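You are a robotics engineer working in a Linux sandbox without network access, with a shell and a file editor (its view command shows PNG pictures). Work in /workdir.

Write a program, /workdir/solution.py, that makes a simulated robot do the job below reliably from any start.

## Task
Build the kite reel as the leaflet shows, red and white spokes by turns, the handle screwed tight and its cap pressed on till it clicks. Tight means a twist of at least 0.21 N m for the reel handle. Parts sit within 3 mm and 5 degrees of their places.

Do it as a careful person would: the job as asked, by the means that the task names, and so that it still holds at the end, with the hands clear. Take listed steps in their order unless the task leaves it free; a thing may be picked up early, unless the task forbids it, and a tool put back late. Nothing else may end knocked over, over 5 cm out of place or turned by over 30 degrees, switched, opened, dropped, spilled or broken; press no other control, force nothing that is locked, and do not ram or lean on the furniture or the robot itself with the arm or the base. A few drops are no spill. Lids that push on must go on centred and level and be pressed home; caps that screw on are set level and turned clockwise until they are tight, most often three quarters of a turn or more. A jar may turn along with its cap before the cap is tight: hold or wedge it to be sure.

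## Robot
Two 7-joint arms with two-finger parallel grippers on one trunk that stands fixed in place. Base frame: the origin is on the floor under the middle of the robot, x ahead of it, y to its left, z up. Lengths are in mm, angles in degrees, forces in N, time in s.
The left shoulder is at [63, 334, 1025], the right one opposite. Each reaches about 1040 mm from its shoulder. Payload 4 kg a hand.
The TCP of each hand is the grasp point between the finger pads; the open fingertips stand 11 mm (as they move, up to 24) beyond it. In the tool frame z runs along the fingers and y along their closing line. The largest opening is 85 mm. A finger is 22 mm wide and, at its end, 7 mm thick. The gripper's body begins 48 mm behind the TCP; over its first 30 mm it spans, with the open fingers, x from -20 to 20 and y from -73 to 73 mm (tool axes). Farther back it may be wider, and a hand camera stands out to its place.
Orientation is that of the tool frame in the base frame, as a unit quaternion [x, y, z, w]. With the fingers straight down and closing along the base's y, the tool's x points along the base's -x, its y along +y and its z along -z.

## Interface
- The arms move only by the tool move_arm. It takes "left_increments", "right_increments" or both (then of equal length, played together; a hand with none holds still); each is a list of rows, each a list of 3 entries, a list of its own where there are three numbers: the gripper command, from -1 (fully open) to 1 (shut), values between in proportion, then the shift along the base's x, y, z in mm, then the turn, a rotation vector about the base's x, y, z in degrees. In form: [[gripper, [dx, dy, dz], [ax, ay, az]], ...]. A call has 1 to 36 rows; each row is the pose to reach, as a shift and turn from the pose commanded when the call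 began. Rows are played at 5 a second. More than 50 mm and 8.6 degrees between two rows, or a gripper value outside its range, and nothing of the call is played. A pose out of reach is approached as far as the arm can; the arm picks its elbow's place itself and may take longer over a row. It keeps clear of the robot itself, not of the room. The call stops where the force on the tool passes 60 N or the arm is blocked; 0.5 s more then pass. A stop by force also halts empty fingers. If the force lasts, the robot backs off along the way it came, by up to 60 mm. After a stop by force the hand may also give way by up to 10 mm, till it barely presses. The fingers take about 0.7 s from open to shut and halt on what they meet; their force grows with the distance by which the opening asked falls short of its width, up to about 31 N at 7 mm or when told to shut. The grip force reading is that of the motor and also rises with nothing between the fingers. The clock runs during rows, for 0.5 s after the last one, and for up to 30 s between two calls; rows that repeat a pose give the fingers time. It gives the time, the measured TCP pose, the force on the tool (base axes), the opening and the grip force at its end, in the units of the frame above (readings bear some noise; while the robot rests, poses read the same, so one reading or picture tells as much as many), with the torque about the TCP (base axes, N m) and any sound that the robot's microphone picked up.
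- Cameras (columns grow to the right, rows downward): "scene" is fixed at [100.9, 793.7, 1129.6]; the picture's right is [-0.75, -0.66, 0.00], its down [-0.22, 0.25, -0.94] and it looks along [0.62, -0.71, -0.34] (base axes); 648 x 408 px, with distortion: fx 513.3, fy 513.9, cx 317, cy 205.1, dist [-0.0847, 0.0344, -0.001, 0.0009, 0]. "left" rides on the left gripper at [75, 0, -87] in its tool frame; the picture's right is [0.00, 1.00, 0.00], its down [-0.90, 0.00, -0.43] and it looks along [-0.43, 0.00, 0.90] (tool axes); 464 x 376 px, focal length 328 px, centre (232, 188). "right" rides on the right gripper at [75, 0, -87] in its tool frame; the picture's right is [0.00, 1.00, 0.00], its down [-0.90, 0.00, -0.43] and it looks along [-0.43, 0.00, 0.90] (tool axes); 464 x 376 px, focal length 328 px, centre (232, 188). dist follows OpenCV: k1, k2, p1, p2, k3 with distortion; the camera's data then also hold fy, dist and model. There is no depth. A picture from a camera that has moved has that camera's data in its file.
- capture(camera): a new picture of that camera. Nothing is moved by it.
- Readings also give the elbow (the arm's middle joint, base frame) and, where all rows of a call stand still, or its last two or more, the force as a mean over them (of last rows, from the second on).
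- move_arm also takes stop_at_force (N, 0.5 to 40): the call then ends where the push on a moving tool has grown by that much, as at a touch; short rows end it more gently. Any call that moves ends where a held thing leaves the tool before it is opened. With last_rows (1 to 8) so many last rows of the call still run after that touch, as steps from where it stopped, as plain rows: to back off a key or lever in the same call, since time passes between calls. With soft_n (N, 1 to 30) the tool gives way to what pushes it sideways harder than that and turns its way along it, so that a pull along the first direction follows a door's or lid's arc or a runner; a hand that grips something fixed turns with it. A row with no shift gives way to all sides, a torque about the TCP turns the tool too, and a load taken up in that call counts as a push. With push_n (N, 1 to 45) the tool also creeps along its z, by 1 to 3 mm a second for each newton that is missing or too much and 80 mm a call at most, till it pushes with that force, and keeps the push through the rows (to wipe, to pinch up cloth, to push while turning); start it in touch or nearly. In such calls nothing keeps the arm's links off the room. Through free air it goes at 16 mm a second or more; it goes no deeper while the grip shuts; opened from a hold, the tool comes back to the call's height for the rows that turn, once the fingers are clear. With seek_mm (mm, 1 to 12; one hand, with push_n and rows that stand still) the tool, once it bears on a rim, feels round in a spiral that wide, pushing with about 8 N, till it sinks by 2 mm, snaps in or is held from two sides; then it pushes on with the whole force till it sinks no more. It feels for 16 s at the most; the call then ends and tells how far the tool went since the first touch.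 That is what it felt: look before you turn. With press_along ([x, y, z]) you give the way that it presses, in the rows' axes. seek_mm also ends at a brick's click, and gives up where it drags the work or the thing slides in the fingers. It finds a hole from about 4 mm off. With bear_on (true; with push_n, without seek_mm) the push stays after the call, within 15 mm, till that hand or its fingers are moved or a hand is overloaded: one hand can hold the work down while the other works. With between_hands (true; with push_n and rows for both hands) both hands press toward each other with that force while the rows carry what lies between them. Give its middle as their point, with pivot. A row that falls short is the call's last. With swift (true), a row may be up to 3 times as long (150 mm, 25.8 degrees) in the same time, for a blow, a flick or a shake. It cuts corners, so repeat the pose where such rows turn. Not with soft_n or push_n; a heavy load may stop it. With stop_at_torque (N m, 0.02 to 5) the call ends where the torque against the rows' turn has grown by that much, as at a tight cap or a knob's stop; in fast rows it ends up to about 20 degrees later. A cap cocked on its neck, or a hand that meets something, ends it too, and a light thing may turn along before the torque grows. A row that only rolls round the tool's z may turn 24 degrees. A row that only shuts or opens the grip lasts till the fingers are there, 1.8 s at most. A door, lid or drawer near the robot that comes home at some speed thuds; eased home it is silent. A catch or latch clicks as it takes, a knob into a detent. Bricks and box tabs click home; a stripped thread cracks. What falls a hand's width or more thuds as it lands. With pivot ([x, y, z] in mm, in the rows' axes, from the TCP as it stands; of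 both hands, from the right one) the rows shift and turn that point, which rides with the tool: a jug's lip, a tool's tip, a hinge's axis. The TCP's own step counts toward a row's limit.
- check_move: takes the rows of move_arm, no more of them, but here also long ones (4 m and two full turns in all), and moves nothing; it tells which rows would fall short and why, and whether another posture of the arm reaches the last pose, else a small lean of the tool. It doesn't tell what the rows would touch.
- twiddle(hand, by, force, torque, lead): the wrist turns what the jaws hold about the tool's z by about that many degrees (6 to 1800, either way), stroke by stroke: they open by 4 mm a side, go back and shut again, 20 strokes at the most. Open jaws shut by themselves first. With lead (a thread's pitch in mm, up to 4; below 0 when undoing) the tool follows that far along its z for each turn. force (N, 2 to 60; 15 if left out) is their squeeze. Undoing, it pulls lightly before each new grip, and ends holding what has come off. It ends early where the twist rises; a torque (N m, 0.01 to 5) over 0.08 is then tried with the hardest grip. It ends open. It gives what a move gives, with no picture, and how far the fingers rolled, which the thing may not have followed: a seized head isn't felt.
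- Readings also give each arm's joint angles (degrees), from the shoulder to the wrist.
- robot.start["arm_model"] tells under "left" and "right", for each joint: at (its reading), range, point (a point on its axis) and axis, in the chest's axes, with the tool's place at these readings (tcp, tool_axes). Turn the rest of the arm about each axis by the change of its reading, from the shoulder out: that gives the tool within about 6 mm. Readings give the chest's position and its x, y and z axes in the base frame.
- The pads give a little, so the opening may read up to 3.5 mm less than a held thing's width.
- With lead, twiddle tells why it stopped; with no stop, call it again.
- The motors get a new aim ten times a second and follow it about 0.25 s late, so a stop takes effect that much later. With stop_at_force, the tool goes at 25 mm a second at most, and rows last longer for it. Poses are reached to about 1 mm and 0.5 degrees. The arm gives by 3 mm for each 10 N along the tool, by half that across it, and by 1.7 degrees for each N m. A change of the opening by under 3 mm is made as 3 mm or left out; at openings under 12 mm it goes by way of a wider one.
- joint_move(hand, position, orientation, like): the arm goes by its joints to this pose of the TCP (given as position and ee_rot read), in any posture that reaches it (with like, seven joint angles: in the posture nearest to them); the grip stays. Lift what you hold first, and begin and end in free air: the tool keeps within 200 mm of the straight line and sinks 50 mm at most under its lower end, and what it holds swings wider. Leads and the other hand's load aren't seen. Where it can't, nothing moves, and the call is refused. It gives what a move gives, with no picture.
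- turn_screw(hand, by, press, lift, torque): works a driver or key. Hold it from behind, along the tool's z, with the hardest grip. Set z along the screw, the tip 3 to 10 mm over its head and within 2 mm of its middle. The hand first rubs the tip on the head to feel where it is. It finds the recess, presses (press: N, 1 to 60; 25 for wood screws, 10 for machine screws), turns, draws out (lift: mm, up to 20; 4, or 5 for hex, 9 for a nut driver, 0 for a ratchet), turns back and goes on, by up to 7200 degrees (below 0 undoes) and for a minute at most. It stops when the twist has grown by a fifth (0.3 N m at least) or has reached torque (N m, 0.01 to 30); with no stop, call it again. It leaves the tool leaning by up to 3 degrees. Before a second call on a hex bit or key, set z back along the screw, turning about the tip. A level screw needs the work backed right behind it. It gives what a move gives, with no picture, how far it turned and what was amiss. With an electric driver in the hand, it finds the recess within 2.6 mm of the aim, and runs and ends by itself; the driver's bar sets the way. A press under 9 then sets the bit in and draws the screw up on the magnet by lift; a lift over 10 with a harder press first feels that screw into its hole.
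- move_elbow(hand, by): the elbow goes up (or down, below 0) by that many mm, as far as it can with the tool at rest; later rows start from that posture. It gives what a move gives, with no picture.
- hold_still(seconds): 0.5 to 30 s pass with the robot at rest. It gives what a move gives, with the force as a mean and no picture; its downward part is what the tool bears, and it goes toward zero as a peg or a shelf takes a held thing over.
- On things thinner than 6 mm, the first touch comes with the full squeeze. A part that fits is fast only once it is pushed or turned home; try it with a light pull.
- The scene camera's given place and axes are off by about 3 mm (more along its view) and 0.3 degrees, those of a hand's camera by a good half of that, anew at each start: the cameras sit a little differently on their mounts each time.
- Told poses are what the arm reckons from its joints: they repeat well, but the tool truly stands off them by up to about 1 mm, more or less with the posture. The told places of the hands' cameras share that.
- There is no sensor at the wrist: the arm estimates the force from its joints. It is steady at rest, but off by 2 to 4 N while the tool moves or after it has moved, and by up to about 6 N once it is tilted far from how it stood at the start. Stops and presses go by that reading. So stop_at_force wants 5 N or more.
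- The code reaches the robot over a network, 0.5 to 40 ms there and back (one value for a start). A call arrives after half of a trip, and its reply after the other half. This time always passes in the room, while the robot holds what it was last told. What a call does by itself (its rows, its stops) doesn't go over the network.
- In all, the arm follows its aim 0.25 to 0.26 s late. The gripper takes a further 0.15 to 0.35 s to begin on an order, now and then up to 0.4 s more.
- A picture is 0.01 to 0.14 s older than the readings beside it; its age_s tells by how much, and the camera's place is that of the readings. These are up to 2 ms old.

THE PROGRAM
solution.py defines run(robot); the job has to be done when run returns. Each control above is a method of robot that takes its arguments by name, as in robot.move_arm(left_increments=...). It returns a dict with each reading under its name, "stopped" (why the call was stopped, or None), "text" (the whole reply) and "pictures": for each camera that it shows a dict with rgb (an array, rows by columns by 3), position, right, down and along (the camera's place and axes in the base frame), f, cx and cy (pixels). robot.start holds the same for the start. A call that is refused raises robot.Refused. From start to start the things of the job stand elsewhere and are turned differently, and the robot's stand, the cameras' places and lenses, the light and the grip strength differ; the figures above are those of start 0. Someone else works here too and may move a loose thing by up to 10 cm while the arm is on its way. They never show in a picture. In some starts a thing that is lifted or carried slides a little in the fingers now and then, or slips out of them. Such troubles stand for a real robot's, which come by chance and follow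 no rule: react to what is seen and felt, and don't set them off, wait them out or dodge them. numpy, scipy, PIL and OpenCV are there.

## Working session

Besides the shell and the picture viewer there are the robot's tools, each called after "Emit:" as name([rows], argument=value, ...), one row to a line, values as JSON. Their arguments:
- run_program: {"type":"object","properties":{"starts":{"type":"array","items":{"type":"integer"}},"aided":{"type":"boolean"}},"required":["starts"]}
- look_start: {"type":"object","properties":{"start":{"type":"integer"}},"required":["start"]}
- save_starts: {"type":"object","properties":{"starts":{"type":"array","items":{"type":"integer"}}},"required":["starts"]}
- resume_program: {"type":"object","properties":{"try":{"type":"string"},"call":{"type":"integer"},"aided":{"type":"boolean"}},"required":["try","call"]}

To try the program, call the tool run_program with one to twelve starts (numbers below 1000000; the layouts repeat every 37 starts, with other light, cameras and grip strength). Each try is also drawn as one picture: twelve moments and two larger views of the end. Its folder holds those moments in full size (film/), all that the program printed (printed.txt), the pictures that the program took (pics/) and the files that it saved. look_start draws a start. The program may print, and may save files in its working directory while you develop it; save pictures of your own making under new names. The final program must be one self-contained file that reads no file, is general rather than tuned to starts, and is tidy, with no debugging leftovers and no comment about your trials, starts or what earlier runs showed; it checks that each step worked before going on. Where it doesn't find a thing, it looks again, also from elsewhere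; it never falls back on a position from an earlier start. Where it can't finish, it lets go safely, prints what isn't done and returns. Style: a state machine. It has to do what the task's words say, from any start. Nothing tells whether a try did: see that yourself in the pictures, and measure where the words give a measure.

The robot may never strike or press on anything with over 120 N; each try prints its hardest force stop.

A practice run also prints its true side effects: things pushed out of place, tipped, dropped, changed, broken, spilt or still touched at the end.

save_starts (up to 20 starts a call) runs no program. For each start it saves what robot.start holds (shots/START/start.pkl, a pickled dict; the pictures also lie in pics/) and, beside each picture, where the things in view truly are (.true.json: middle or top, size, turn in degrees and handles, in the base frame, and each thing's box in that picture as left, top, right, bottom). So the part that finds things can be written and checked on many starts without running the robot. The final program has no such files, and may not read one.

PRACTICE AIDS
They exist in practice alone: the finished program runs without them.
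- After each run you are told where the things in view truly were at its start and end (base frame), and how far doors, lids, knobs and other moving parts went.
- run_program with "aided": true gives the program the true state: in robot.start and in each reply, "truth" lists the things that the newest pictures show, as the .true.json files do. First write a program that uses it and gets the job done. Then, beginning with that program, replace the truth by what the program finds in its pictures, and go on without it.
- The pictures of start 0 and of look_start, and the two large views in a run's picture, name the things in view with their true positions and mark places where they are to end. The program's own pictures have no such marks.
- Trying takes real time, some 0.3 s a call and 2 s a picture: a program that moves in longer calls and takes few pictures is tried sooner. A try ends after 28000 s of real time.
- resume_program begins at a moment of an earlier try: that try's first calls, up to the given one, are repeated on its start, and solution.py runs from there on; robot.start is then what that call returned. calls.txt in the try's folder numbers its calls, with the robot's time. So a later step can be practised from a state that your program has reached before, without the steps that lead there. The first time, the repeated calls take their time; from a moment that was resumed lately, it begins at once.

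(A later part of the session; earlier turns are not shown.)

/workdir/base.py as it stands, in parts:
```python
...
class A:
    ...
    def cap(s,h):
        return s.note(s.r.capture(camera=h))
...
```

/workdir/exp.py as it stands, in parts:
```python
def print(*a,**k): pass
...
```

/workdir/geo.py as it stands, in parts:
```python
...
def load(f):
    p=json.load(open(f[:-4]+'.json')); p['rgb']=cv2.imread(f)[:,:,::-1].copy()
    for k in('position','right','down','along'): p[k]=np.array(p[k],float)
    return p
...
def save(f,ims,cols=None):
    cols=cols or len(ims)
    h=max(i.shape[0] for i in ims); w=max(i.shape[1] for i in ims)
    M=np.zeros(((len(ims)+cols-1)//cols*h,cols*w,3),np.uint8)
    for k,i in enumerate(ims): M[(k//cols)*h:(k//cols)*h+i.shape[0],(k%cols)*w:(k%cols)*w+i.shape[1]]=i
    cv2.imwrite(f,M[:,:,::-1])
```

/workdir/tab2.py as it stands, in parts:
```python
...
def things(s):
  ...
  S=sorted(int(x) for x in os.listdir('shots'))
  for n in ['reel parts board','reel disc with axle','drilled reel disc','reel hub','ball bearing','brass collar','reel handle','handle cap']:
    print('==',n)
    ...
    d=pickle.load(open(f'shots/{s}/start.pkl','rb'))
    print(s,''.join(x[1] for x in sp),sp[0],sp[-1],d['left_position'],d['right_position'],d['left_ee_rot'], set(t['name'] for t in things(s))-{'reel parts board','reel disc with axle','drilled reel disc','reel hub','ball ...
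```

View /workdir/v/m.png

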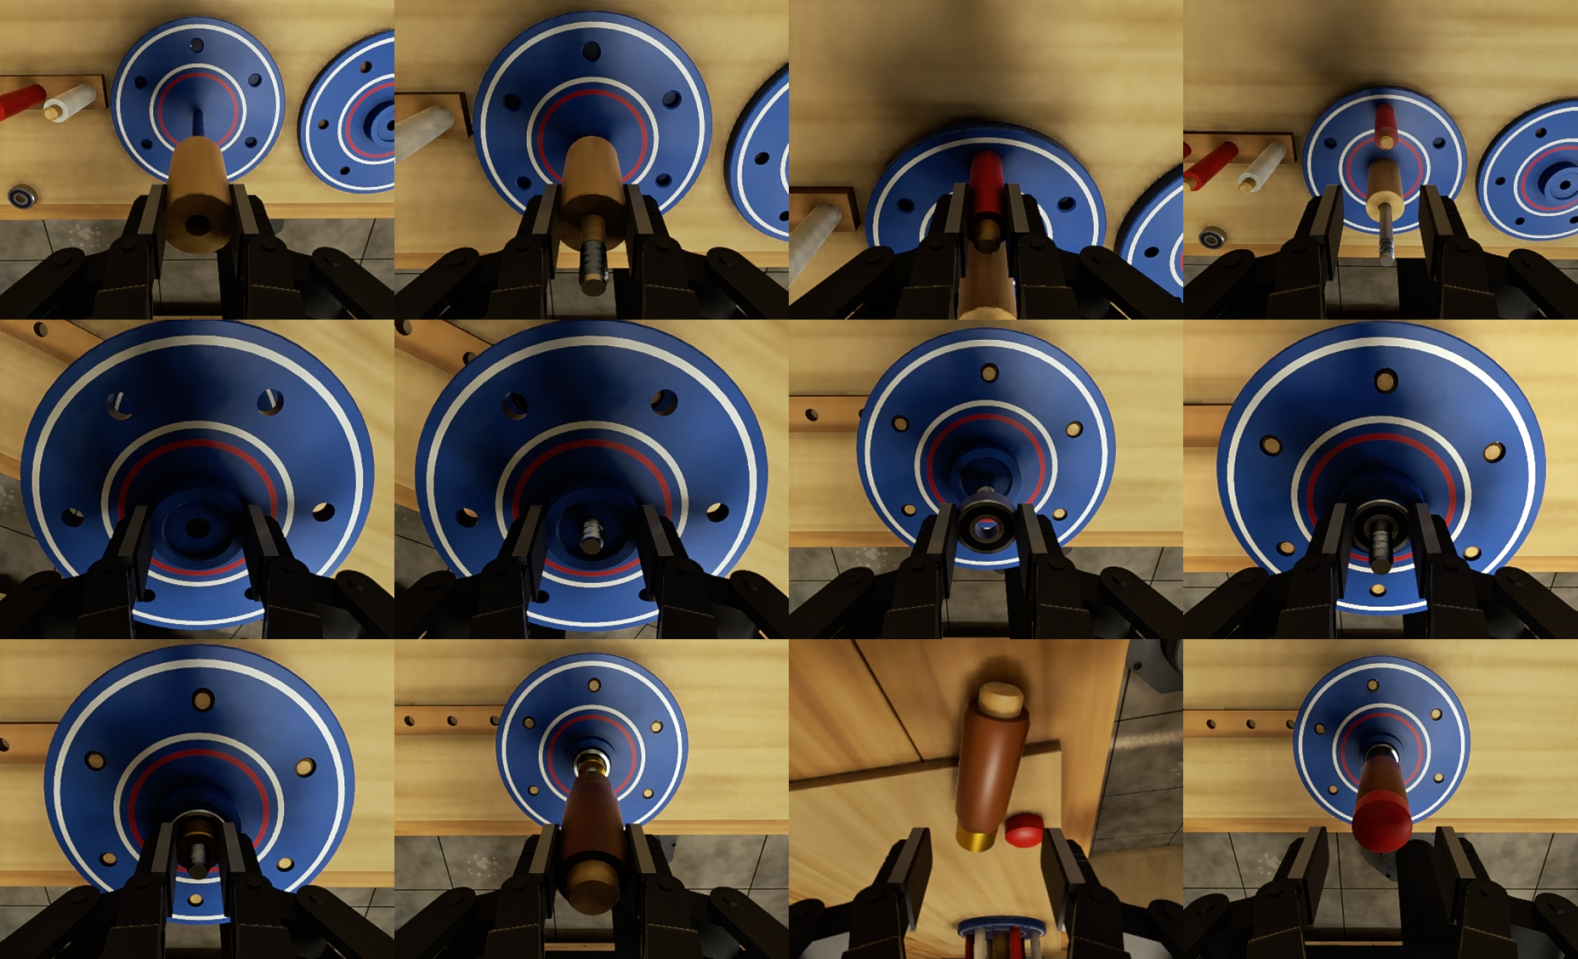

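```bash
mkdir -p /workdir/src; cd /workdir/src; cat > p1.py <<'EOF'
"""Builds the kite reel: hub, spokes, drilled disc, bearing, collar, handle and cap.

Every part is a turned shape that is found and measured by fitting its outline to the
pictures of the hand cameras. The left hand assembles. The right hand passes it what lies
too far off and holds the reel while the handle is tightened. Units: mm, degrees, N.
"""
import itertools

import cv2
import numpy as np
from scipy.spatial.transform import Rotation

UP = np.array([0.0, 0.0, 1.0])


# ---------------------------------------------------------------- geometry

def unit(v):
    return v / np.maximum(np.linalg.norm(v, axis=-1, keepdims=True), 1e-9)


def turn(vector):
    """The rotation matrix of a rotation vector."""
    return Rotation.from_rotvec(vector, degrees=True).as_matrix()


def turn_of(matrix):
    return Rotation.from_matrix(matrix).as_rotvec(degrees=True)


def turn_onto(a, b):
    """The least rotation that takes direction a to direction b."""
    normal = np.cross(a, b)
    if np.linalg.norm(normal) < 1e-9:
        normal = np.cross(a, [0.6, 0.8, 0.0]) * 1e-9
    return turn(unit(normal) * angle_between(a, b))


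def angle_between(a, b):
    return np.degrees(np.arctan2(np.linalg.norm(np.cross(a, b)), np.dot(a, b)))


def heading(angle):
    return np.array([np.cos(np.radians(angle)), np.sin(np.radians(angle)), 0.0])


def bearing_of(v):
    return np.degrees(np.arctan2(v[1], v[0]))


def wrap(angle, period=360.0):
    return (angle + period / 2) % period - period / 2


def flat_distance(a, b):
    return float(np.hypot(a[0] - b[0], a[1] - b[1]))


class Pose:
    """A place p and axes R (as columns)."""

    def __init__(self, p, R=np.eye(3)):
        self.p, self.R = np.array(p, float), np.array(R, float)

    def __mul__(self, other):
        return Pose(self.out(other.p), self.R @ other.R)

    def inverse(self):
        return Pose(-self.p @ self.R, self.R.T)

    def out(self, points):
        return np.asarray(points, float) @ self.R.T + self.p

    def into(self, points):
        return (points - self.p) @ self.R

    def moved(self, shift):
        return Pose(self.p + shift, self.R)

    def turned(self, rotation, about):
        return Pose(about + rotation @ (self.p - about), rotation @ self.R)

    @property
    def axis(self):
        return self.R[:, 2]


def ring(radius, height, angles):
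    radius, height, angles = np.broadcast_arrays(radius, height, angles)
    return np.stack([radius * np.cos(angles), radius * np.sin(angles), height], -1)


class Shape:
    """A turned part. Its profile lists (radius, height, paint of the stretch that follows),
    out along the bottom, up the side and in over the top."""

    GRAIN = 0.25
    BORDER = 4.0

    def __init__(self, name, profile, holes=None):
        self.name, self.holes = name, holes
        self.corners = np.array([row[:2] for row in profile], float)
        self.paints = [row[2] for row in profile]
        self.runs = np.roll(self.corners, -1, 0) - self.corners
        self.normals = unit(self.runs[:, ::-1] * [1, -1])
        self.radius, self.height = self.corners.max(0)
        self.middle = UP * self.height / 2
        self.size = np.hypot(self.radius, self.height / 2)
        bend = (self.normals * np.roll(self.normals, 1, 0)).sum(1)
        self.creases = [bend[i] < 0.6 or paint != self.paints[i - 1]
                        for i, paint in enumerate(self.paints)]
        cells = (self.corners + [0, self.BORDER]) / self.GRAIN
        section = np.zeros((cells.max(0)[::-1] + self.BORDER / self.GRAIN).astype(int), np.uint8)
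        cv2.fillPoly(section, [np.round(cells).astype(np.int32)], 1)
        self.section = cv2.erode(section, np.ones((3, 3), np.uint8)) > 0
        self.skin, self.skin_normals, self.skin_paints = self.cover(max(2.5, self.size / 14))

    def cover(self, spacing):
        """Points spread over the surface, with their normals and paints."""
        points, normals, paints = [], [], []
        for corner, run, normal, paint in zip(self.corners, self.runs, self.normals, self.paints):
            steps = int(np.ceil(np.linalg.norm(run) / spacing)) if paint else 0
            for step in range(steps):
                radius, height = corner + run * (step + 0.5) / steps
                count = max(6, int(2 * np.pi * radius / spacing))
                angles = (np.arange(count) + step % 2 / 2) * 2 * np.pi / count
                points.append(ring(radius, height, angles))
                normals.append(ring(normal[0], normal[1], angles))
                paints += [paint] * count
        return np.concatenate(points), np.concatenate(normals), np.array(paints)

    def contains(self, points):
        rows = ((points[..., 2] + self.BORDER) / self.GRAIN + 0.5).astype(int)
        columns = (np.hypot(points[..., 0], points[..., 1]) / self.GRAIN + 0.5).astype(int)
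        return self.section[np.clip(rows, 0, self.section.shape[0] - 1),
                            np.minimum(columns, self.section.shape[1] - 1)]

    def outline(self, eye, spacing, holes=True):
        """Points and tangents of the edges that an eye at this place could see, and the
        number of the edge that each lies on."""
        points, tangents, edges = [], [], []
        eye_radius, eye_angle = np.hypot(eye[0], eye[1]), np.arctan2(eye[1], eye[0])
        for i, ((radius, height), run) in enumerate(zip(self.corners, self.runs)):
            normal = self.normals[i]
            if radius > 0:
                count = int(np.clip(2 * np.pi * radius / spacing, 12, 90))
                angles = np.arange(count) * 2 * np.pi / count
                outward = eye_radius * np.cos(angles - eye_angle) - radius
                before, after = (n[0] * outward + n[1] * (eye[2] - height) > 0
                                 for n in (self.normals[i - 1], normal))
                angles = angles[(before | after) if self.creases[i] else (before != after)]
                points.append(ring(radius, height, angles))
                tangents.append(ring(1.0, 0.0, angles + np.pi / 2))
                edges.append(np.full(len(angles), 2 * i))
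            if normal[0] > 0.1:
                lean = normal[1] * (eye[2] - height) / normal[0]
                cosine = (radius - lean) / max(eye_radius, 1e-6)
                count = int(np.linalg.norm(run) / spacing + 0.5)
                if abs(cosine) < 1 and count:
                    share = (np.arange(count) + 0.5) / count
                    for angle in eye_angle + np.arccos(cosine) * np.array([-1, 1]):
                        points.append(ring(radius + run[0] * share, height + run[1] * share, angle))
                        tangents.append(np.tile(unit(ring(run[0], run[1], angle)), (count, 1)))
                        edges.append(np.full(count, 2 * i + 1))
        if self.holes and holes:
            radius, height = self.holes
            angles = np.arange(12) * np.pi / 6
            for hole in range(6):
                points.append(ring(radius, height, angles) + SPOKE_CIRCLE * heading(60 * hole))
                tangents.append(ring(1.0, 0.0, angles + np.pi / 2))
                edges.append(np.full(12, -1))
        return np.concatenate(points), np.concatenate(tangents), np.concatenate(edges)


def disc_face(height):
    return [(81, height, 'white'), (77, height, 'blue'), (48, height, 'white'),
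            (44, height, 'blue'), (40, height, 'red'), (37, height, 'blue')]


def spoke_shape(colour):
    return Shape(colour + ' spoke', [
        (0, 0, 'wood'), (4.8, 0, 'wood'), (4.8, 10, colour), (9, 10, colour), (9, 75, colour),
        (4.8, 75, 'wood'), (4.8, 85, 'wood'), (0, 85, None)])


SPOKE_CIRCLE = 62.0
BASE = Shape('disc with axle', [
    (0, 0, 'blue'), (85, 0, 'blue'), (85, 15, 'blue'), *disc_face(15),
    (5, 15, 'steel'), (5, 137, 'steel'), (0, 137, None)], holes=(5.5, 15))
DISC = Shape('drilled disc', [
    (5.3, 0, 'blue'), (83.5, 0, 'blue'), (83.5, 12, 'blue'), *disc_face(12), (21.2, 12, 'blue'),
    (21.2, 26, 'blue'), (14.7, 26, 'blue'), (14.7, 23, 'blue'), (5.3, 23, 'dark')], holes=(6, 12))
HUB = Shape('hub', [(5.3, 0, 'wood'), (15, 0, 'wood'), (15, 65, 'wood'), (5.3, 65, 'dark')])
RED_SPOKE, WHITE_SPOKE = spoke_shape('red'), spoke_shape('white')
BEARING = Shape('ball bearing', [
    (5.2, 0, 'steel'), (8, 0, 'dark'), (11.5, 0, 'steel'), (14.5, 0, 'steel'),
    (14.5, 9, 'steel'), (11.5, 9, 'dark'), (8, 9, 'steel'), (5.2, 9, 'steel')])
COLLAR = Shape('brass collar', [
    (5.2, 0, 'brass'), (10, 0, 'brass'), (10, 12, 'brass'), (5.2, 12, 'brass')])
HANDLE = Shape('handle', [
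    (0, 15, 'dark'), (5, 15, 'dark'), (5, 0, 'brass'), (13, 0, 'brass'), (13, 19, 'brown'),
    (16, 30, 'brown'), (16, 85, 'brown'), (13, 91, 'brown'), (10, 91, 'wood'), (10, 99, 'wood'),
    (0, 99, None)])
CAP = Shape('cap', [
    (0, 9, 'red'), (10, 9, 'red'), (10, 0, 'red'), (16, 0, 'red'), (16, 9, 'red'),
    (14, 12.5, 'red'), (10, 15.3, 'red'), (5, 16.6, 'red'), (0, 17, None)])


class Thing:
    """A part and what is known of where it is."""

    def __init__(self, shape, pose=None):
        self.shape, self.pose = shape, pose
        self.fitted = False

    @property
    def middle(self):
        return self.pose.out(self.shape.middle)

    @property
    def skin(self):
        return self.pose.out(self.shape.skin)


def hand_boxes(gap):
    """The hand as boxes (lowest and highest corner) in the tool frame, for y above 0."""
    inner = gap / 2
    tip = 24 - 13 * (gap / 85) ** 2.5
    return np.array([
        [[-11, inner, tip - 38], [11, inner + 7, tip]],
        [[-14, inner + 1, -50], [14, inner + 16, tip - 30]],
        [[-20, 0, -78], [20, max(64, inner + 31), -48]],
        [[-42, 0, -140], [42, 64, -78]],
        [[40, 0, -125], [102, 26, -72]],
        [[-48, 0, -330], [48, 48, -140]]], float)


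def box_distances(points, boxes):
    """How far each point (tool frame) lies outside each box; below 0 inside."""
    mirrored = np.stack([points[..., 0], np.abs(points[..., 1]), points[..., 2]], -1)[..., None, :]
    beyond = np.maximum(boxes[:, 0] - mirrored, mirrored - boxes[:, 1])
    return np.linalg.norm(np.maximum(beyond, 0), axis=-1) + np.minimum(beyond.max(-1), 0)
EOF
cat > p2.py <<'EOF'


# ---------------------------------------------------------------- pictures

def lookup(image, pixels):
    """The image's values at these (column, row) places, which come as a 2-D array."""
    pixels = pixels.astype(np.float32)
    return cv2.remap(image, pixels[..., 0], pixels[..., 1], cv2.INTER_LINEAR,
                     borderMode=cv2.BORDER_REPLICATE)


class View:
    """A picture from a hand's camera, with where the camera and the fingers stood."""

    RAY_STEPS = np.concatenate([np.geomspace(0.8, 20, 12), np.arange(25, 170, 5.0)])

    def __init__(self, picture, tool, gap, mount_error=Pose([0, 0, 0])):
        axes = np.array([picture[key] for key in ('right', 'down', 'along')], float).T
        self.told = Pose(picture['position'], Rotation.from_matrix(axes).as_matrix())
        self.camera = self.told * mount_error
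        self.tool, self.gap = tool, gap
        self.focal = picture['f']
        self.centre = np.array([picture['cx'], picture['cy']]) - 0.5
        self.rgb = cv2.GaussianBlur(np.asarray(picture['rgb'], np.float32), (0, 0), 0.8)
        self.limit = np.array(self.rgb.shape[1::-1]) - 1
        light = cv2.GaussianBlur(self.rgb.mean(2), (0, 0), 3)[..., None] + 25
        self.slopes = [cv2.Sobel(self.rgb, cv2.CV_32F, dx, 1 - dx) / (8 * light) for dx in (1, 0)]

    def project(self, points, camera=None):
        local = (camera or self.camera).into(points)
        return self.centre + self.focal * local[..., :2] / np.maximum(local[..., 2:], 1.0)

    def scale(self, point):
        """Millimetres per pixel at this point."""
        return max(self.camera.into(point)[2], 30.0) / self.focal

    def frames(self, pixels, margin=3):
        return ((pixels > margin) & (pixels < self.limit - margin)).all(-1)

    def sees(self, points, things):
        """Which points lie in the picture, hidden neither by the fingers nor by these things."""
        seen = self.frames(self.project(points))
        if not seen.any():
            return seen
        towards = self.camera.p - points
        rays = points[:, None] + unit(towards)[:, None] * self.RAY_STEPS[:, None]
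        for thing in things:
            offset = thing.middle - points
            if (np.linalg.norm(np.cross(offset, unit(towards)), axis=1) < thing.shape.size).any():
                seen &= ~thing.shape.contains(thing.pose.into(rays)).any(1)
        start, run = self.tool.into(points), towards @ self.tool.R
        for (low, high), side in itertools.product(hand_boxes(self.gap)[:3], (1, -1)):
            mirror = np.array([1, side, 1])
            ends = (np.array([low, high])[:, None] - start * mirror) / (run * mirror + 1e-9)
            seen &= ends.min(0).max(1) > np.minimum(ends.max(0).min(1), 1.0)
        return seen

    def outline(self, thing, others=(), spacing=4.0, holes=True):
        """The thing's visible edges: points (in its own frame), normals in the picture, and
        the edges' numbers."""
        points, tangents, edges = thing.shape.outline(
            thing.pose.into(self.camera.p), spacing * self.scale(thing.middle), holes)
        seen = self.sees(thing.pose.out(points), [thing, *others])
        points, tangents = points[seen], tangents[seen]
        along = unit(self.project(thing.pose.out(points + 0.1 * tangents))
                     - self.project(thing.pose.out(points)))
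        return points, along[:, ::-1] * [1, -1], edges[seen]

    def edge_peaks(self, pixels, normals, reach):
        """Offsets along each normal, and the strength of the edge that peaks at each."""
        steps = np.arange(-reach - 0.5, reach + 0.6, 0.5)
        track = pixels[:, None] + steps[:, None] * normals[:, None]
        by_column, by_row = (lookup(slope, track) for slope in self.slopes)
        nx, ny = normals[:, 0, None, None], normals[:, 1, None, None]
        across = np.linalg.norm(by_column * nx + by_row * ny, axis=-1)
        along = np.linalg.norm(by_column * ny - by_row * nx, axis=-1)
        smooth = cv2.GaussianBlur(across, (5, 1), 1.0)
        before, here, after = smooth[:, :-2], smooth[:, 1:-1], smooth[:, 2:]
        peak = (here > before) & (here >= after)
        offsets = steps[1:-1] + peak * 0.25 * (after - before) / np.maximum(
            2 * here - before - after, 1e-9)
        return offsets, peak * edge_strength(across, along)[:, 1:-1]


def edge_strength(across, along):
    """From 0 to 1: how surely these slopes across and along a line show an edge on it."""
    slope = np.maximum(across - 1.5 * along, 0) ** 2
    return slope / (slope + 0.04 ** 2)


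def fit_edges(views, thing, others, place, spread, reach=4.0, holes=True):
    """The parameters x that lay the thing's outline on the edges in the views. place(x, view)
    gives the poses of the thing and of the camera; spread is how far x may stray from 0."""
    spread = np.asarray(spread, float)
    x = np.zeros(len(spread))
    for width in (reach / 2, max(reach / 4, 1.0), 0.7):
        slopes, offsets, strengths = [], [], []
        for view in views:
            pose, camera = place(x, view)
            points, normals, _ = view.outline(Thing(thing.shape, pose), others, holes=holes)
            if len(points) < 8:
                continue
            pixels = view.project(pose.out(points), camera)
            nudged = [place(x + 0.01 * step, view) for step in np.eye(len(x))]
            slopes.append(np.stack([((view.project(p.out(points), c) - pixels) * normals).sum(1)
                                    for p, c in nudged], 1) / 0.01)
            offset, strength = view.edge_peaks(pixels, normals, reach)
            offsets.append(offset)
            strengths.append(strength)
        if not slopes:
            break
        slopes, offsets, strengths = map(np.concatenate, (slopes, offsets, strengths))
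        step = np.zeros(len(x))
        for _ in range(8):
            misses = offsets - (slopes @ step)[:, None]
            votes = strengths * np.exp(-0.5 * (misses / width) ** 2)
            votes /= votes.sum(1, keepdims=True) + 0.3
            weighted = slopes.T * votes.sum(1) / 2
            step = np.linalg.solve(weighted @ slopes + np.diag(spread ** -2),
                                   slopes.T @ (votes * offsets).sum(1) / 2 - x / spread ** 2)
        x += step
    return x


def nudge(pose, x, about):
    """The pose shifted by x[:3] and turned by x[3:] about one of its own points."""
    return pose.turned(turn(x[3:6]), pose.out(about)).moved(x[:3])


def fit_pose(views, thing, others, spread, reach=4.0, holes=True):
    """The pose near the thing's own that fits the views best."""
    def place(x, view):
        return nudge(thing.pose, x, thing.shape.middle), view.camera

    return place(fit_edges(views, thing, others, place, spread, reach, holes), views[0])[0]
EOF
cd ..; cat > dev.py <<'EOF'
import pickle,json,glob,sys,time
import numpy as np, cv2
np.set_printoptions(precision=2,suppress=True,linewidth=200)
exec(''.join(open(f).read() for f in sorted(glob.glob('/workdir/src/p[0-9].py'))))
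from geo import save
CAM_IN_TOOL=Pose([75,0,-87],Rotation.from_matrix(np.array([[0,1,0],[-0.9034,0,-0.4288],[-0.4288,0,0.9034]]).T).as_matrix())
def loadview(f,gap=85,err=Pose([0,0,0])):
    p=json.load(open(f[:-4]+'.json')); p['rgb']=cv2.imread(f)[:,:,::-1].copy()
    v=View(p,None,gap,err); v.tool=v.told*CAM_IN_TOOL.inverse(); v.raw=p['rgb']; return v
def overlay(v,things,k=3,crop=None,others=(),gamma=0.7,pad=20):
    im=cv2.resize((255*(v.raw/255.)**gamma).astype(np.uint8),None,fx=k,fy=k,interpolation=cv2.INTER_CUBIC)
    allp=[]
    for t in things:
        pts,n,e=v.outline(t,[o for o in list(things)+list(others) if o is not t])
        px=v.project(t.pose.out(pts)); allp.append(px)
        for q in px: cv2.circle(im,tuple(np.round((q+.5)*k-.5).astype(int)),1 if k>1 else 0,(0,255,0),-1)
    if crop:
        px=np.concatenate(allp)
        if len(px)==0: return im[:10,:10]
        c=(px.min(0)+px.max(0))/2*k; x0=int(np.clip(c[0]-crop/2,0,max(0,im.shape[1]-crop))); y0=int(np.clip(c[1]-crop/2,0,max(0,im.shape[0]-crop)))
        im=im[y0:y0+crop,x0:x0+crop]
    return im
SH={'reel disc with axle':BASE,'reel hub':HUB,'drilled reel disc':DISC,'ball bearing':BEARING,'brass collar':COLLAR,'red spoke':RED_SPOKE,'white spoke':WHITE_SPOKE,'reel handle':HANDLE,'handle cap':CAP}
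def resid(views,t,others=()):
    out={}
    for v in views:
        pts,n,e=v.outline(t,others,spacing=2)
        if len(pts)==0: continue
        o,s=v.edge_peaks(v.project(t.pose.out(pts)),n,3)
        w=s*np.exp(-.5*(o/1.5)**2); k=w.argmax(1); i=np.arange(len(k))
        # sign: radial outward
        rad=pts.copy(); rad[:,2]=0
        hole=e==-1
        if hole.any():
            a=np.round(np.arctan2(rad[hole,1],rad[hole,0])/(np.pi/3))*np.pi/3; rad[hole]-=ring(62.,0.,a)
        rad=unit(rad)
        dr=((v.project(t.pose.out(pts+.1*rad))-v.project(t.pose.out(pts)))*n).sum(1)/.1
        dz=((v.project(t.pose.out(pts+.1*UP))-v.project(t.pose.out(pts)))*n).sum(1)/.1
        for ee in np.unique(e):
            m=e==ee; out.setdefault(ee,[]).append(np.c_[dr[m],dz[m],o[i,k][m],w[i,k][m]])
    for ee in sorted(out):
        d=np.concatenate(out[ee]); A=d[:,:2]*d[:,3:]; b=d[:,2]*d[:,3]
        if ee%2 and ee>0: A[:,1]=0
        x=np.linalg.solve(A.T@A+np.eye(2)*2,A.T@b)
        print('  ', 'holes' if ee<0 else (('side' if ee%2 else 'ring'),tuple(t.shape.corners[ee//2].tolist())),len(d),'str %.2f'%d[:,3].mean(),'dr,dz',x)
EOF
cat > t.py <<'EOF'
from dev import *
P='runs/006_start0/pics/'
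V=[loadview(P+f'{n:03d}_left.png') for n in (8,11,13,15)]
b=Thing(BASE,Pose([633,148,744],turn([0,0,1])))
for v in V:
    t=Thing(BASE,b.pose); t0=time.time()
    for r in (6,3): t.pose=fit_pose([v],t,[],[5,5,5,1,1,3],r)
    print(t.pose.p,turn_of(t.pose.R),time.time()-t0); 
    if v is V[-1] or v is V[1]: resid([v],t)
ims=[overlay(v,[t],2)]
V=[loadview(P+f'{n:03d}_right.png') for n in (38,40)]
for v in V:
    t=Thing(DISC,Pose([623,-40,744],turn([0,0,-88])))
    for r in (6,3): t.pose=fit_pose([v],t,[],[5,5,5,1,1,3],r)
    print(t.pose.p,turn_of(t.pose.R)); resid([v],t)
ims.append(overlay(v,[t],2))
save('v/m.png',ims)
EOF
python3 t.py
```

```text
[631.4  146.33 737.86] [ 0.05 -0.12  0.84] 0.052933692932128906
[633.45 148.39 739.11] [-0.01  0.03  1.12] 0.04900717735290527
   holes 72 str 0.84 dr,dz [0.47 1.07]
   ('ring', (85.0, 15.0)) 90 str 0.77 dr,dz [0.82 0.23]
   ('ring', (81.0, 15.0)) 90 str 0.93 dr,dz [-0.44 -0.11]
   ('ring', (77.0, 15.0)) 90 str 0.98 dr,dz [-0.18 -0.05]
   ('ring', (48.0, 15.0)) 90 str 0.99 dr,dz [-0.01 -0.  ]
   ('ring', (44.0, 15.0)) 90 str 0.96 dr,dz [0.36 0.05]
   ('ring', (40.0, 15.0)) 90 str 0.95 dr,dz [-0.11 -0.02]
   ('ring', (37.0, 15.0)) 90 str 0.78 dr,dz [-0.86 -0.11]
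   ('ring', (5.0, 137.0)) 20 str 0.80 dr,dz [-0.46 -0.02]
[630.41 147.51 739.03] [-0.02 -0.02  0.76] 0.0584719181060791
[630.   147.57 739.07] [0.01 0.38 0.83] 0.05947589874267578
   holes 67 str 0.79 dr,dz [0.18 0.27]
   ('ring', (85.0, 15.0)) 81 str 0.70 dr,dz [ 0.83 -0.28]
   ('ring', (81.0, 15.0)) 88 str 0.94 dr,dz [-0.33 -0.07]
   ('ring', (77.0, 15.0)) 90 str 0.98 dr,dz [ 0.17 -0.58]
   ('ring', (48.0, 15.0)) 85 str 0.99 dr,dz [0.07 0.01]
   ('ring', (44.0, 15.0)) 85 str 0.91 dr,dz [ 0.48 -0.16]
   ('ring', (40.0, 15.0)) 84 str 0.95 dr,dz [-0.15  0.12]
   ('ring', (37.0, 15.0)) 84 str 0.82 dr,dz [-0.61 -0.32]
   ('ring', (5.0, 15.0)) 13 str 0.84 dr,dz [-0.02 -0.05]
   ('side', (5.0, 15.0)) 192 str 0.89 dr,dz [-0.1  0. ]
   ('ring', (5.0, 137.0)) 24 str 0.36 dr,dz [ 0.08 -0.13]
[623.04 -41.22 742.95] [ -0.14  -0.06 -87.93]
   holes 72 str 0.61 dr,dz [-0.42  1.45]
   ('ring', (5.3, 0.0)) 26 str 0.67 dr,dz [0.79 0.03]
   ('ring', (83.5, 12.0)) 86 str 0.00 dr,dz [0. 0.]
   ('ring', (81.0, 12.0)) 89 str 0.96 dr,dz [-0.2  -0.09]
   ('ring', (77.0, 12.0)) 90 str 0.99 dr,dz [0.04 0.02]
   ('ring', (48.0, 12.0)) 90 str 0.97 dr,dz [0.15 0.03]
   ('ring', (44.0, 12.0)) 90 str 0.85 dr,dz [0.48 0.11]
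   ('ring', (40.0, 12.0)) 90 str 0.96 dr,dz [-0.12 -0.02]
   ('ring', (37.0, 12.0)) 90 str 0.84 dr,dz [-0.47 -0.07]
   ('ring', (21.2, 26.0)) 90 str 0.28 dr,dz [1.08 0.12]
   ('ring', (14.7, 26.0)) 73 str 0.87 dr,dz [0.38 0.04]
   ('ring', (14.7, 23.0)) 73 str 0.75 dr,dz [0.61 0.06]
   ('ring', (5.3, 23.0)) 26 str 0.96 dr,dz [0.22 0.  ]
[623.13 -40.89 743.53] [ -0.22  -0.4  -87.88]
   holes 72 str 0.50 dr,dz [-0.08  0.19]
   ('ring', (5.3, 0.0)) 3 str 0.81 dr,dz [-0.31 -0.14]
   ('ring', (83.5, 12.0)) 68 str 0.12 dr,dz [0.66 0.67]
   ('ring', (81.0, 12.0)) 69 str 0.88 dr,dz [-0.4   0.24]
   ('ring', (77.0, 12.0)) 75 str 0.95 dr,dz [ 0.28 -0.26]
   ('ring', (48.0, 12.0)) 90 str 0.97 dr,dz [ 0.15 -0.03]
   ('ring', (44.0, 12.0)) 90 str 0.73 dr,dz [ 0.62 -0.32]
   ('ring', (40.0, 12.0)) 90 str 0.96 dr,dz [-0.1  -0.16]
   ('ring', (37.0, 12.0)) 90 str 0.78 dr,dz [-0.4  -0.39]
   ('ring', (21.2, 12.0)) 38 str 0.18 dr,dz [-0.1   0.14]
   ('side', (21.2, 12.0)) 30 str 0.18 dr,dz [0.57 0.  ]
   ('ring', (21.2, 26.0)) 90 str 0.11 dr,dz [0.73 0.26]
   ('ring', (14.7, 26.0)) 90 str 0.46 dr,dz [ 0.32 -0.17]
   ('ring', (14.7, 23.0)) 55 str 0.56 dr,dz [ 0.22 -0.12]
   ('ring', (5.3, 23.0)) 35 str 0.84 dr,dz [ 0.35 -0.28]
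```

View /workdir/v/m.png

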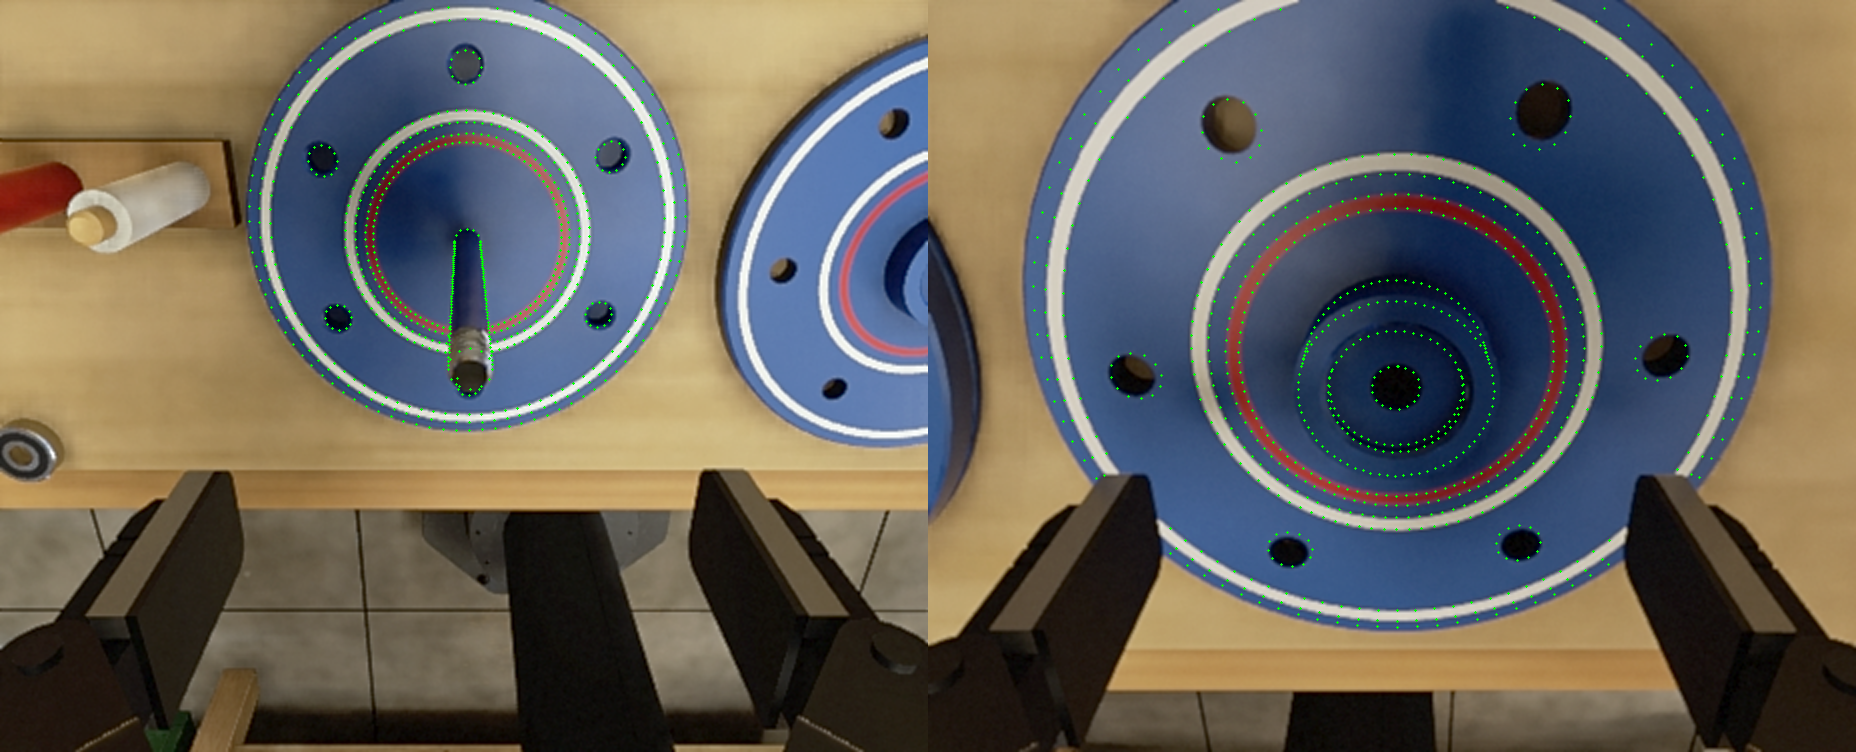

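```bash
cd /workdir; cat >> dev.py <<'EOF'
def dataset(pat='runs/0[12][09]_start1*/data.pkl'):
    for f in sorted(glob.glob(pat)):
        D=pickle.load(open(f,'rb')); V=[]; T={}
        for d in D:
            v=View(d['pic'],Pose(d['pos'],Rotation.from_quat(d['rot']).as_matrix()),d['gap']); v.raw=d['pic']['rgb']; v.hand=d['hand']; V.append(v)
            for t in d['truth'] or []:
                if t['name'] in SH: T[(t['name'],round(t['centre'][1]/24) if 'spoke' in t['name'] else 0)]=t
        yield f.split('/')[1],V,list(T.values())
def truething(t):
    s=SH[t['name']]; c=np.array(t['centre'])
    if t['tilt']<3: return Thing(s,Pose([c[0],c[1],t['foot_top_z'][0]],turn([0,0,t['yaw']])))
    R=turn([0,0,t['yaw']])@turn([0,t['tilt'],0])
    return Thing(s,Pose(c-R@s.middle,R))
EOF
cat > t.py <<'EOF'
from dev import *
def face(h,k): return [(80.6*k,h,'white'),(77*k,h,'blue'),(48*k,h,'white'),(44.4*k,h,'blue'),(39.85*k,h,'red'),(36.3*k,h,'blue')]
k=1
B=Shape('b',[(0,0,'blue'),(85.9*k,0,'blue'),(85.9*k,15,'blue'),*face(15,k),(5,15,'steel'),(5,137,'steel'),(0,137,None)],holes=(5.6,15))
Dd=Shape('d',[(5.6,0,'blue'),(85.9*k,0,'blue'),(85.9*k,12,'blue'),*face(12,k),(22,12,'blue'),(22,26,'blue'),(15,26,'blue'),(15,23,'blue'),(5.6,23,'dark')],holes=(5.8,12))
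R={}
for name,V,T in dataset():
    for t in T:
        if 'disc' not in t['name']: continue
        th=truething(t); s=B if 'axle' in t['name'] else Dd
        for v in V:
            q=Thing(s,th.pose)
            if not v.frames(v.project(q.pose.out(ring(86.,15.,np.arange(12)*.52)))).all(): continue
            for r in (5,3): q.pose=fit_pose([v],q,[],[5,5,8,.2,.2,1],r,holes=False)
            z=q.pose.p[2]-744; d=v.camera.p[2]-759
            # hole circle
            best=[]
            for yw in np.arange(-1.5,1.6,.25):
              for rc in np.arange(61,64.5,.1):
                a=np.arange(12)*np.pi/6; sc=0
                P=np.concatenate([ring(5.6,s.holes[1],a)+rc*heading(60*h+yw) for h in range(6)]); C=np.concatenate([ring(0.,s.holes[1],a)+rc*heading(60*h+yw) for h in range(6)])
                px=v.project(q.pose.out(P)); n=unit(px-v.project(q.pose.out(C)))
                g=[lookup(sl,px[None])[0] for sl in v.slopes]
                best.append(((g[0]*n[:,:1]+g[1]*n[:,1:]).sum(),rc,yw))
            R.setdefault(s.name,[]).append([z,z/d*100,max(best)[1],max(best)[2],*(q.pose.p-th.pose.p)[:2]])
for n in R: a=np.array(R[n]); print(n,len(a),a.mean(0),a.std(0))
EOF
python3 t.py
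```

```text
b 21 [-3.95 -1.06 62.78 -0.13  0.84  1.05] [1.95 0.52 0.17 0.23 1.62 2.38]
d 21 [-4.94 -1.33 63.01  0.19  1.15  1.29] [1.75 0.47 0.09 0.35 1.71 2.6 ]
```

```bash
cd /workdir; python3 - <<'EOF'
s=open('src/p1.py').read()
s=s.replace("""    return [(81, height, 'white'), (77, height, 'blue'), (48, height, 'white'),
            (44, height, 'blue'), (40, height, 'red'), (37, height, 'blue')]""","""    return [(85, 0, 'blue'), (85, height, 'blue'), (79.6, height, 'white'), (76, height, 'blue'),
            (47.4, height, 'white'), (43.8, height, 'blue'), (39.4, height, 'red'),
            (35.8, height, 'blue')]""")
s=s.replace("""    (0, 0, 'blue'), (85, 0, 'blue'), (85, 15, 'blue'), *disc_face(15),
    (5, 15, 'steel'), (5, 137, 'steel'), (0, 137, None)], holes=(5.5, 15))""","""    (0, 0, 'blue'), *disc_face(15), (5, 15, 'steel'), (5, 137, 'steel'), (0, 137, None)],
    holes=(5.5, 15))""")
s=s.replace("""    (5.3, 0, 'blue'), (83.5, 0, 'blue'), (83.5, 12, 'blue'), *disc_face(12), (21.2, 12, 'blue'),
    (21.2, 26, 'blue'), (14.7, 26, 'blue'), (14.7, 23, 'blue'), (5.3, 23, 'dark')], holes=(6, 12))""","""    (5.5, 0, 'blue'), *disc_face(12), (21.8, 12, 'blue'), (21.8, 26, 'blue'), (15, 26, 'blue'),
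    (15, 23, 'blue'), (5.5, 23, 'dark')], holes=(5.8, 12))""")
open('src/p1.py','w').write(s)
EOF
cat > t.py <<'EOF'
from dev import *
P='runs/006_start0/pics/'
def calib(V,b):
    def place(x,v): return nudge(b.pose,x[6:],np.zeros(3)), v.told*Pose(x[:3],turn(x[3:6]))
    x=fit_edges(V,b,[],place,[2,2,2,.2,.2,.2,.4,.4,.3,.01,.01,1],reach=8)
    print(x); return Pose(x[:3],turn(x[3:6]))
V=[loadview(P+f'{n:03d}_left.png') for n in (8,11,13,15)]
EL=calib(V,Thing(BASE,Pose([633,148,744],turn([0,0,1]))))
V=[loadview(P+f'{n:03d}_right.png') for n in (33,38,40)]
ER=calib(V,Thing(DISC,Pose([623,-40,744],turn([0,0,-88]))))
pickle.dump((EL.p,EL.R,ER.p,ER.R),open('cal0.pkl','wb'))
ims=[]
L={n:loadview(P+f'{n:03d}_left.png',err=EL) for n in (15,19,21,23,27,29)}
L.update({n:loadview(P+f'{n:03d}_right.png',err=ER) for n in (36,44,46)})
for s,p,R,ns,sp in ((HUB,[524,453,744],np.eye(3),(19,21,23,29),.01),(BEARING,[532,353,744],np.eye(3),(19,23,27,29),.01),(COLLAR,[568,435,744],np.eye(3),(19,23,27,29),.01),
   (RED_SPOKE,[653,351,744],np.eye(3),(19,21),.3),(WHITE_SPOKE,[653,399,744],np.eye(3),(19,21),.3),(CAP,[548,-234,744],np.eye(3),(36,44,46),.01),(HANDLE,[589,-234,760],turn([0,0,-100])@turn([0,90,0]),(36,44,46),3)):
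    t=Thing(s,Pose(p,R)); vs=[L[n] for n in ns]
    for r in (8,4): t.pose=fit_pose(vs,t,[],[3,3,.3,sp,sp,sp],r)
    print(s.name,t.pose.p,t.pose.axis); resid(vs,t)
    ims+= [overlay(v,[t],3,300 if s is not HANDLE else 300) for v in vs[-2:]] if s is not HANDLE else []
save('v/m.png',ims,6); save('v/m2.png',[overlay(v,[t],3,800)[150:650] for v in vs[-2:]])
EOF
python3 t.py
```

```text
[-0.02  0.61 -3.72  0.12 -0.07  0.08 -0.04 -0.08  1.53  0.    0.   -0.29]
[-0.21  0.38  2.42  0.05 -0.24 -0.06 -0.1  -0.04 -0.68  0.    0.    0.15]
hub [524.73 453.92 744.94] [-0. -0.  1.]
   ('ring', (15.0, 0.0)) 122 str 0.65 dr,dz [0.43 0.85]
   ('side', (15.0, 0.0)) 378 str 0.55 dr,dz [0.14 0.  ]
   ('ring', (15.0, 65.0)) 252 str 0.50 dr,dz [0.18 0.1 ]
   ('ring', (5.3, 65.0)) 77 str 0.64 dr,dz [-0.03  0.67]
ball bearing [532.08 352.43 745.09] [0. 0. 1.]
   ('ring', (5.2, 0.0)) 42 str 0.31 dr,dz [-0.04 -0.56]
   ('ring', (14.5, 0.0)) 123 str 0.71 dr,dz [ 0.   -0.48]
   ('side', (14.5, 0.0)) 54 str 0.76 dr,dz [0.15 0.  ]
   ('ring', (14.5, 9.0)) 280 str 0.78 dr,dz [0.29 0.03]
   ('ring', (11.5, 9.0)) 226 str 0.64 dr,dz [0.66 0.45]
   ('ring', (8.0, 9.0)) 157 str 0.90 dr,dz [0.2  0.34]
   ('ring', (5.2, 9.0)) 102 str 0.89 dr,dz [-0.02  0.35]
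brass collar [568.26 435.44 744.79] [-0.  0.  1.]
   ('ring', (5.2, 0.0)) 45 str 0.38 dr,dz [ 0.18 -0.26]
   ('ring', (10.0, 0.0)) 92 str 0.75 dr,dz [ 0.   -0.82]
   ('side', (10.0, 0.0)) 82 str 0.46 dr,dz [0.49 0.  ]
   ('ring', (10.0, 12.0)) 204 str 0.55 dr,dz [0.45 0.86]
   ('ring', (5.2, 12.0)) 109 str 0.86 dr,dz [0.01 0.56]
red spoke [652.72 350.32 744.43] [0. 0. 1.]
   ('ring', (4.8, 0.0)) 12 str 0.02 dr,dz [-0.06  0.02]
   ('side', (4.8, 0.0)) 2 str 0.00 dr,dz [0. 0.]
   ('ring', (9.0, 10.0)) 44 str 0.77 dr,dz [0.06 0.24]
   ('side', (9.0, 10.0)) 216 str 0.91 dr,dz [-0.24  0.  ]
   ('ring', (9.0, 75.0)) 77 str 0.81 dr,dz [0.   0.47]
   ('ring', (4.8, 75.0)) 28 str 0.76 dr,dz [0.09 0.39]
   ('side', (4.8, 75.0)) 34 str 0.41 dr,dz [0.07 0.  ]
   ('ring', (4.8, 85.0)) 49 str 0.54 dr,dz [ 0.21 -0.61]
white spoke [652.95 398.74 744.5 ] [-0.  0.  1.]
   ('ring', (4.8, 0.0)) 11 str 0.10 dr,dz [-0.31  0.13]
   ('side', (4.8, 0.0)) 2 str 0.00 dr,dz [0. 0.]
   ('ring', (9.0, 10.0)) 43 str 0.58 dr,dz [0.17 0.48]
   ('side', (9.0, 10.0)) 216 str 0.74 dr,dz [0.07 0.  ]
   ('ring', (9.0, 75.0)) 85 str 0.75 dr,dz [0.14 0.64]
   ('ring', (4.8, 75.0)) 28 str 0.84 dr,dz [0.01 0.57]
   ('side', (4.8, 75.0)) 34 str 0.80 dr,dz [0.09 0.  ]
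   ('ring', (4.8, 85.0)) 49 str 0.62 dr,dz [ 0.14 -0.54]
cap [ 547.77 -234.08  744.11] [ 0. -0.  1.]
   ('ring', (16.0, 0.0)) 95 str 0.90 dr,dz [-0.07 -0.46]
   ('side', (16.0, 0.0)) 46 str 0.76 dr,dz [-0.16  0.  ]
   ('ring', (16.0, 9.0)) 72 str 0.70 dr,dz [0.12 1.28]
   ('side', (16.0, 9.0)) 8 str 0.06 dr,dz [0.13 0.  ]
   ('ring', (14.0, 12.5)) 25 str 0.24 dr,dz [0.72 0.53]
handle [ 591.41 -234.62  757.01] [-0.19 -0.98  0.05]
   ('ring', (5.0, 0.0)) 40 str 0.75 dr,dz [-0.14 -0.06]
   ('ring', (13.0, 0.0)) 150 str 0.47 dr,dz [0.08 0.04]
   ('side', (13.0, 0.0)) 106 str 0.59 dr,dz [0.34 0.  ]
   ('ring', (13.0, 19.0)) 104 str 0.55 dr,dz [ 0.36 -0.14]
   ('side', (13.0, 19.0)) 66 str 0.54 dr,dz [0.15 0.  ]
   ('ring', (16.0, 30.0)) 2 str 0.86 dr,dz [ 0.1  -0.05]
   ('side', (16.0, 30.0)) 307 str 0.77 dr,dz [-0.09  0.  ]
   ('ring', (16.0, 85.0)) 7 str 0.77 dr,dz [-0.22  0.14]
   ('side', (16.0, 85.0)) 29 str 0.68 dr,dz [0.21 0.  ]
   ('ring', (13.0, 91.0)) 59 str 0.69 dr,dz [0.08 0.23]
   ('ring', (10.0, 91.0)) 12 str 0.59 dr,dz [ 0.   -0.06]
   ('side', (10.0, 91.0)) 20 str 0.23 dr,dz [0.25 0.  ]
   ('ring', (10.0, 99.0)) 45 str 0.54 dr,dz [-0.56  0.15]
```

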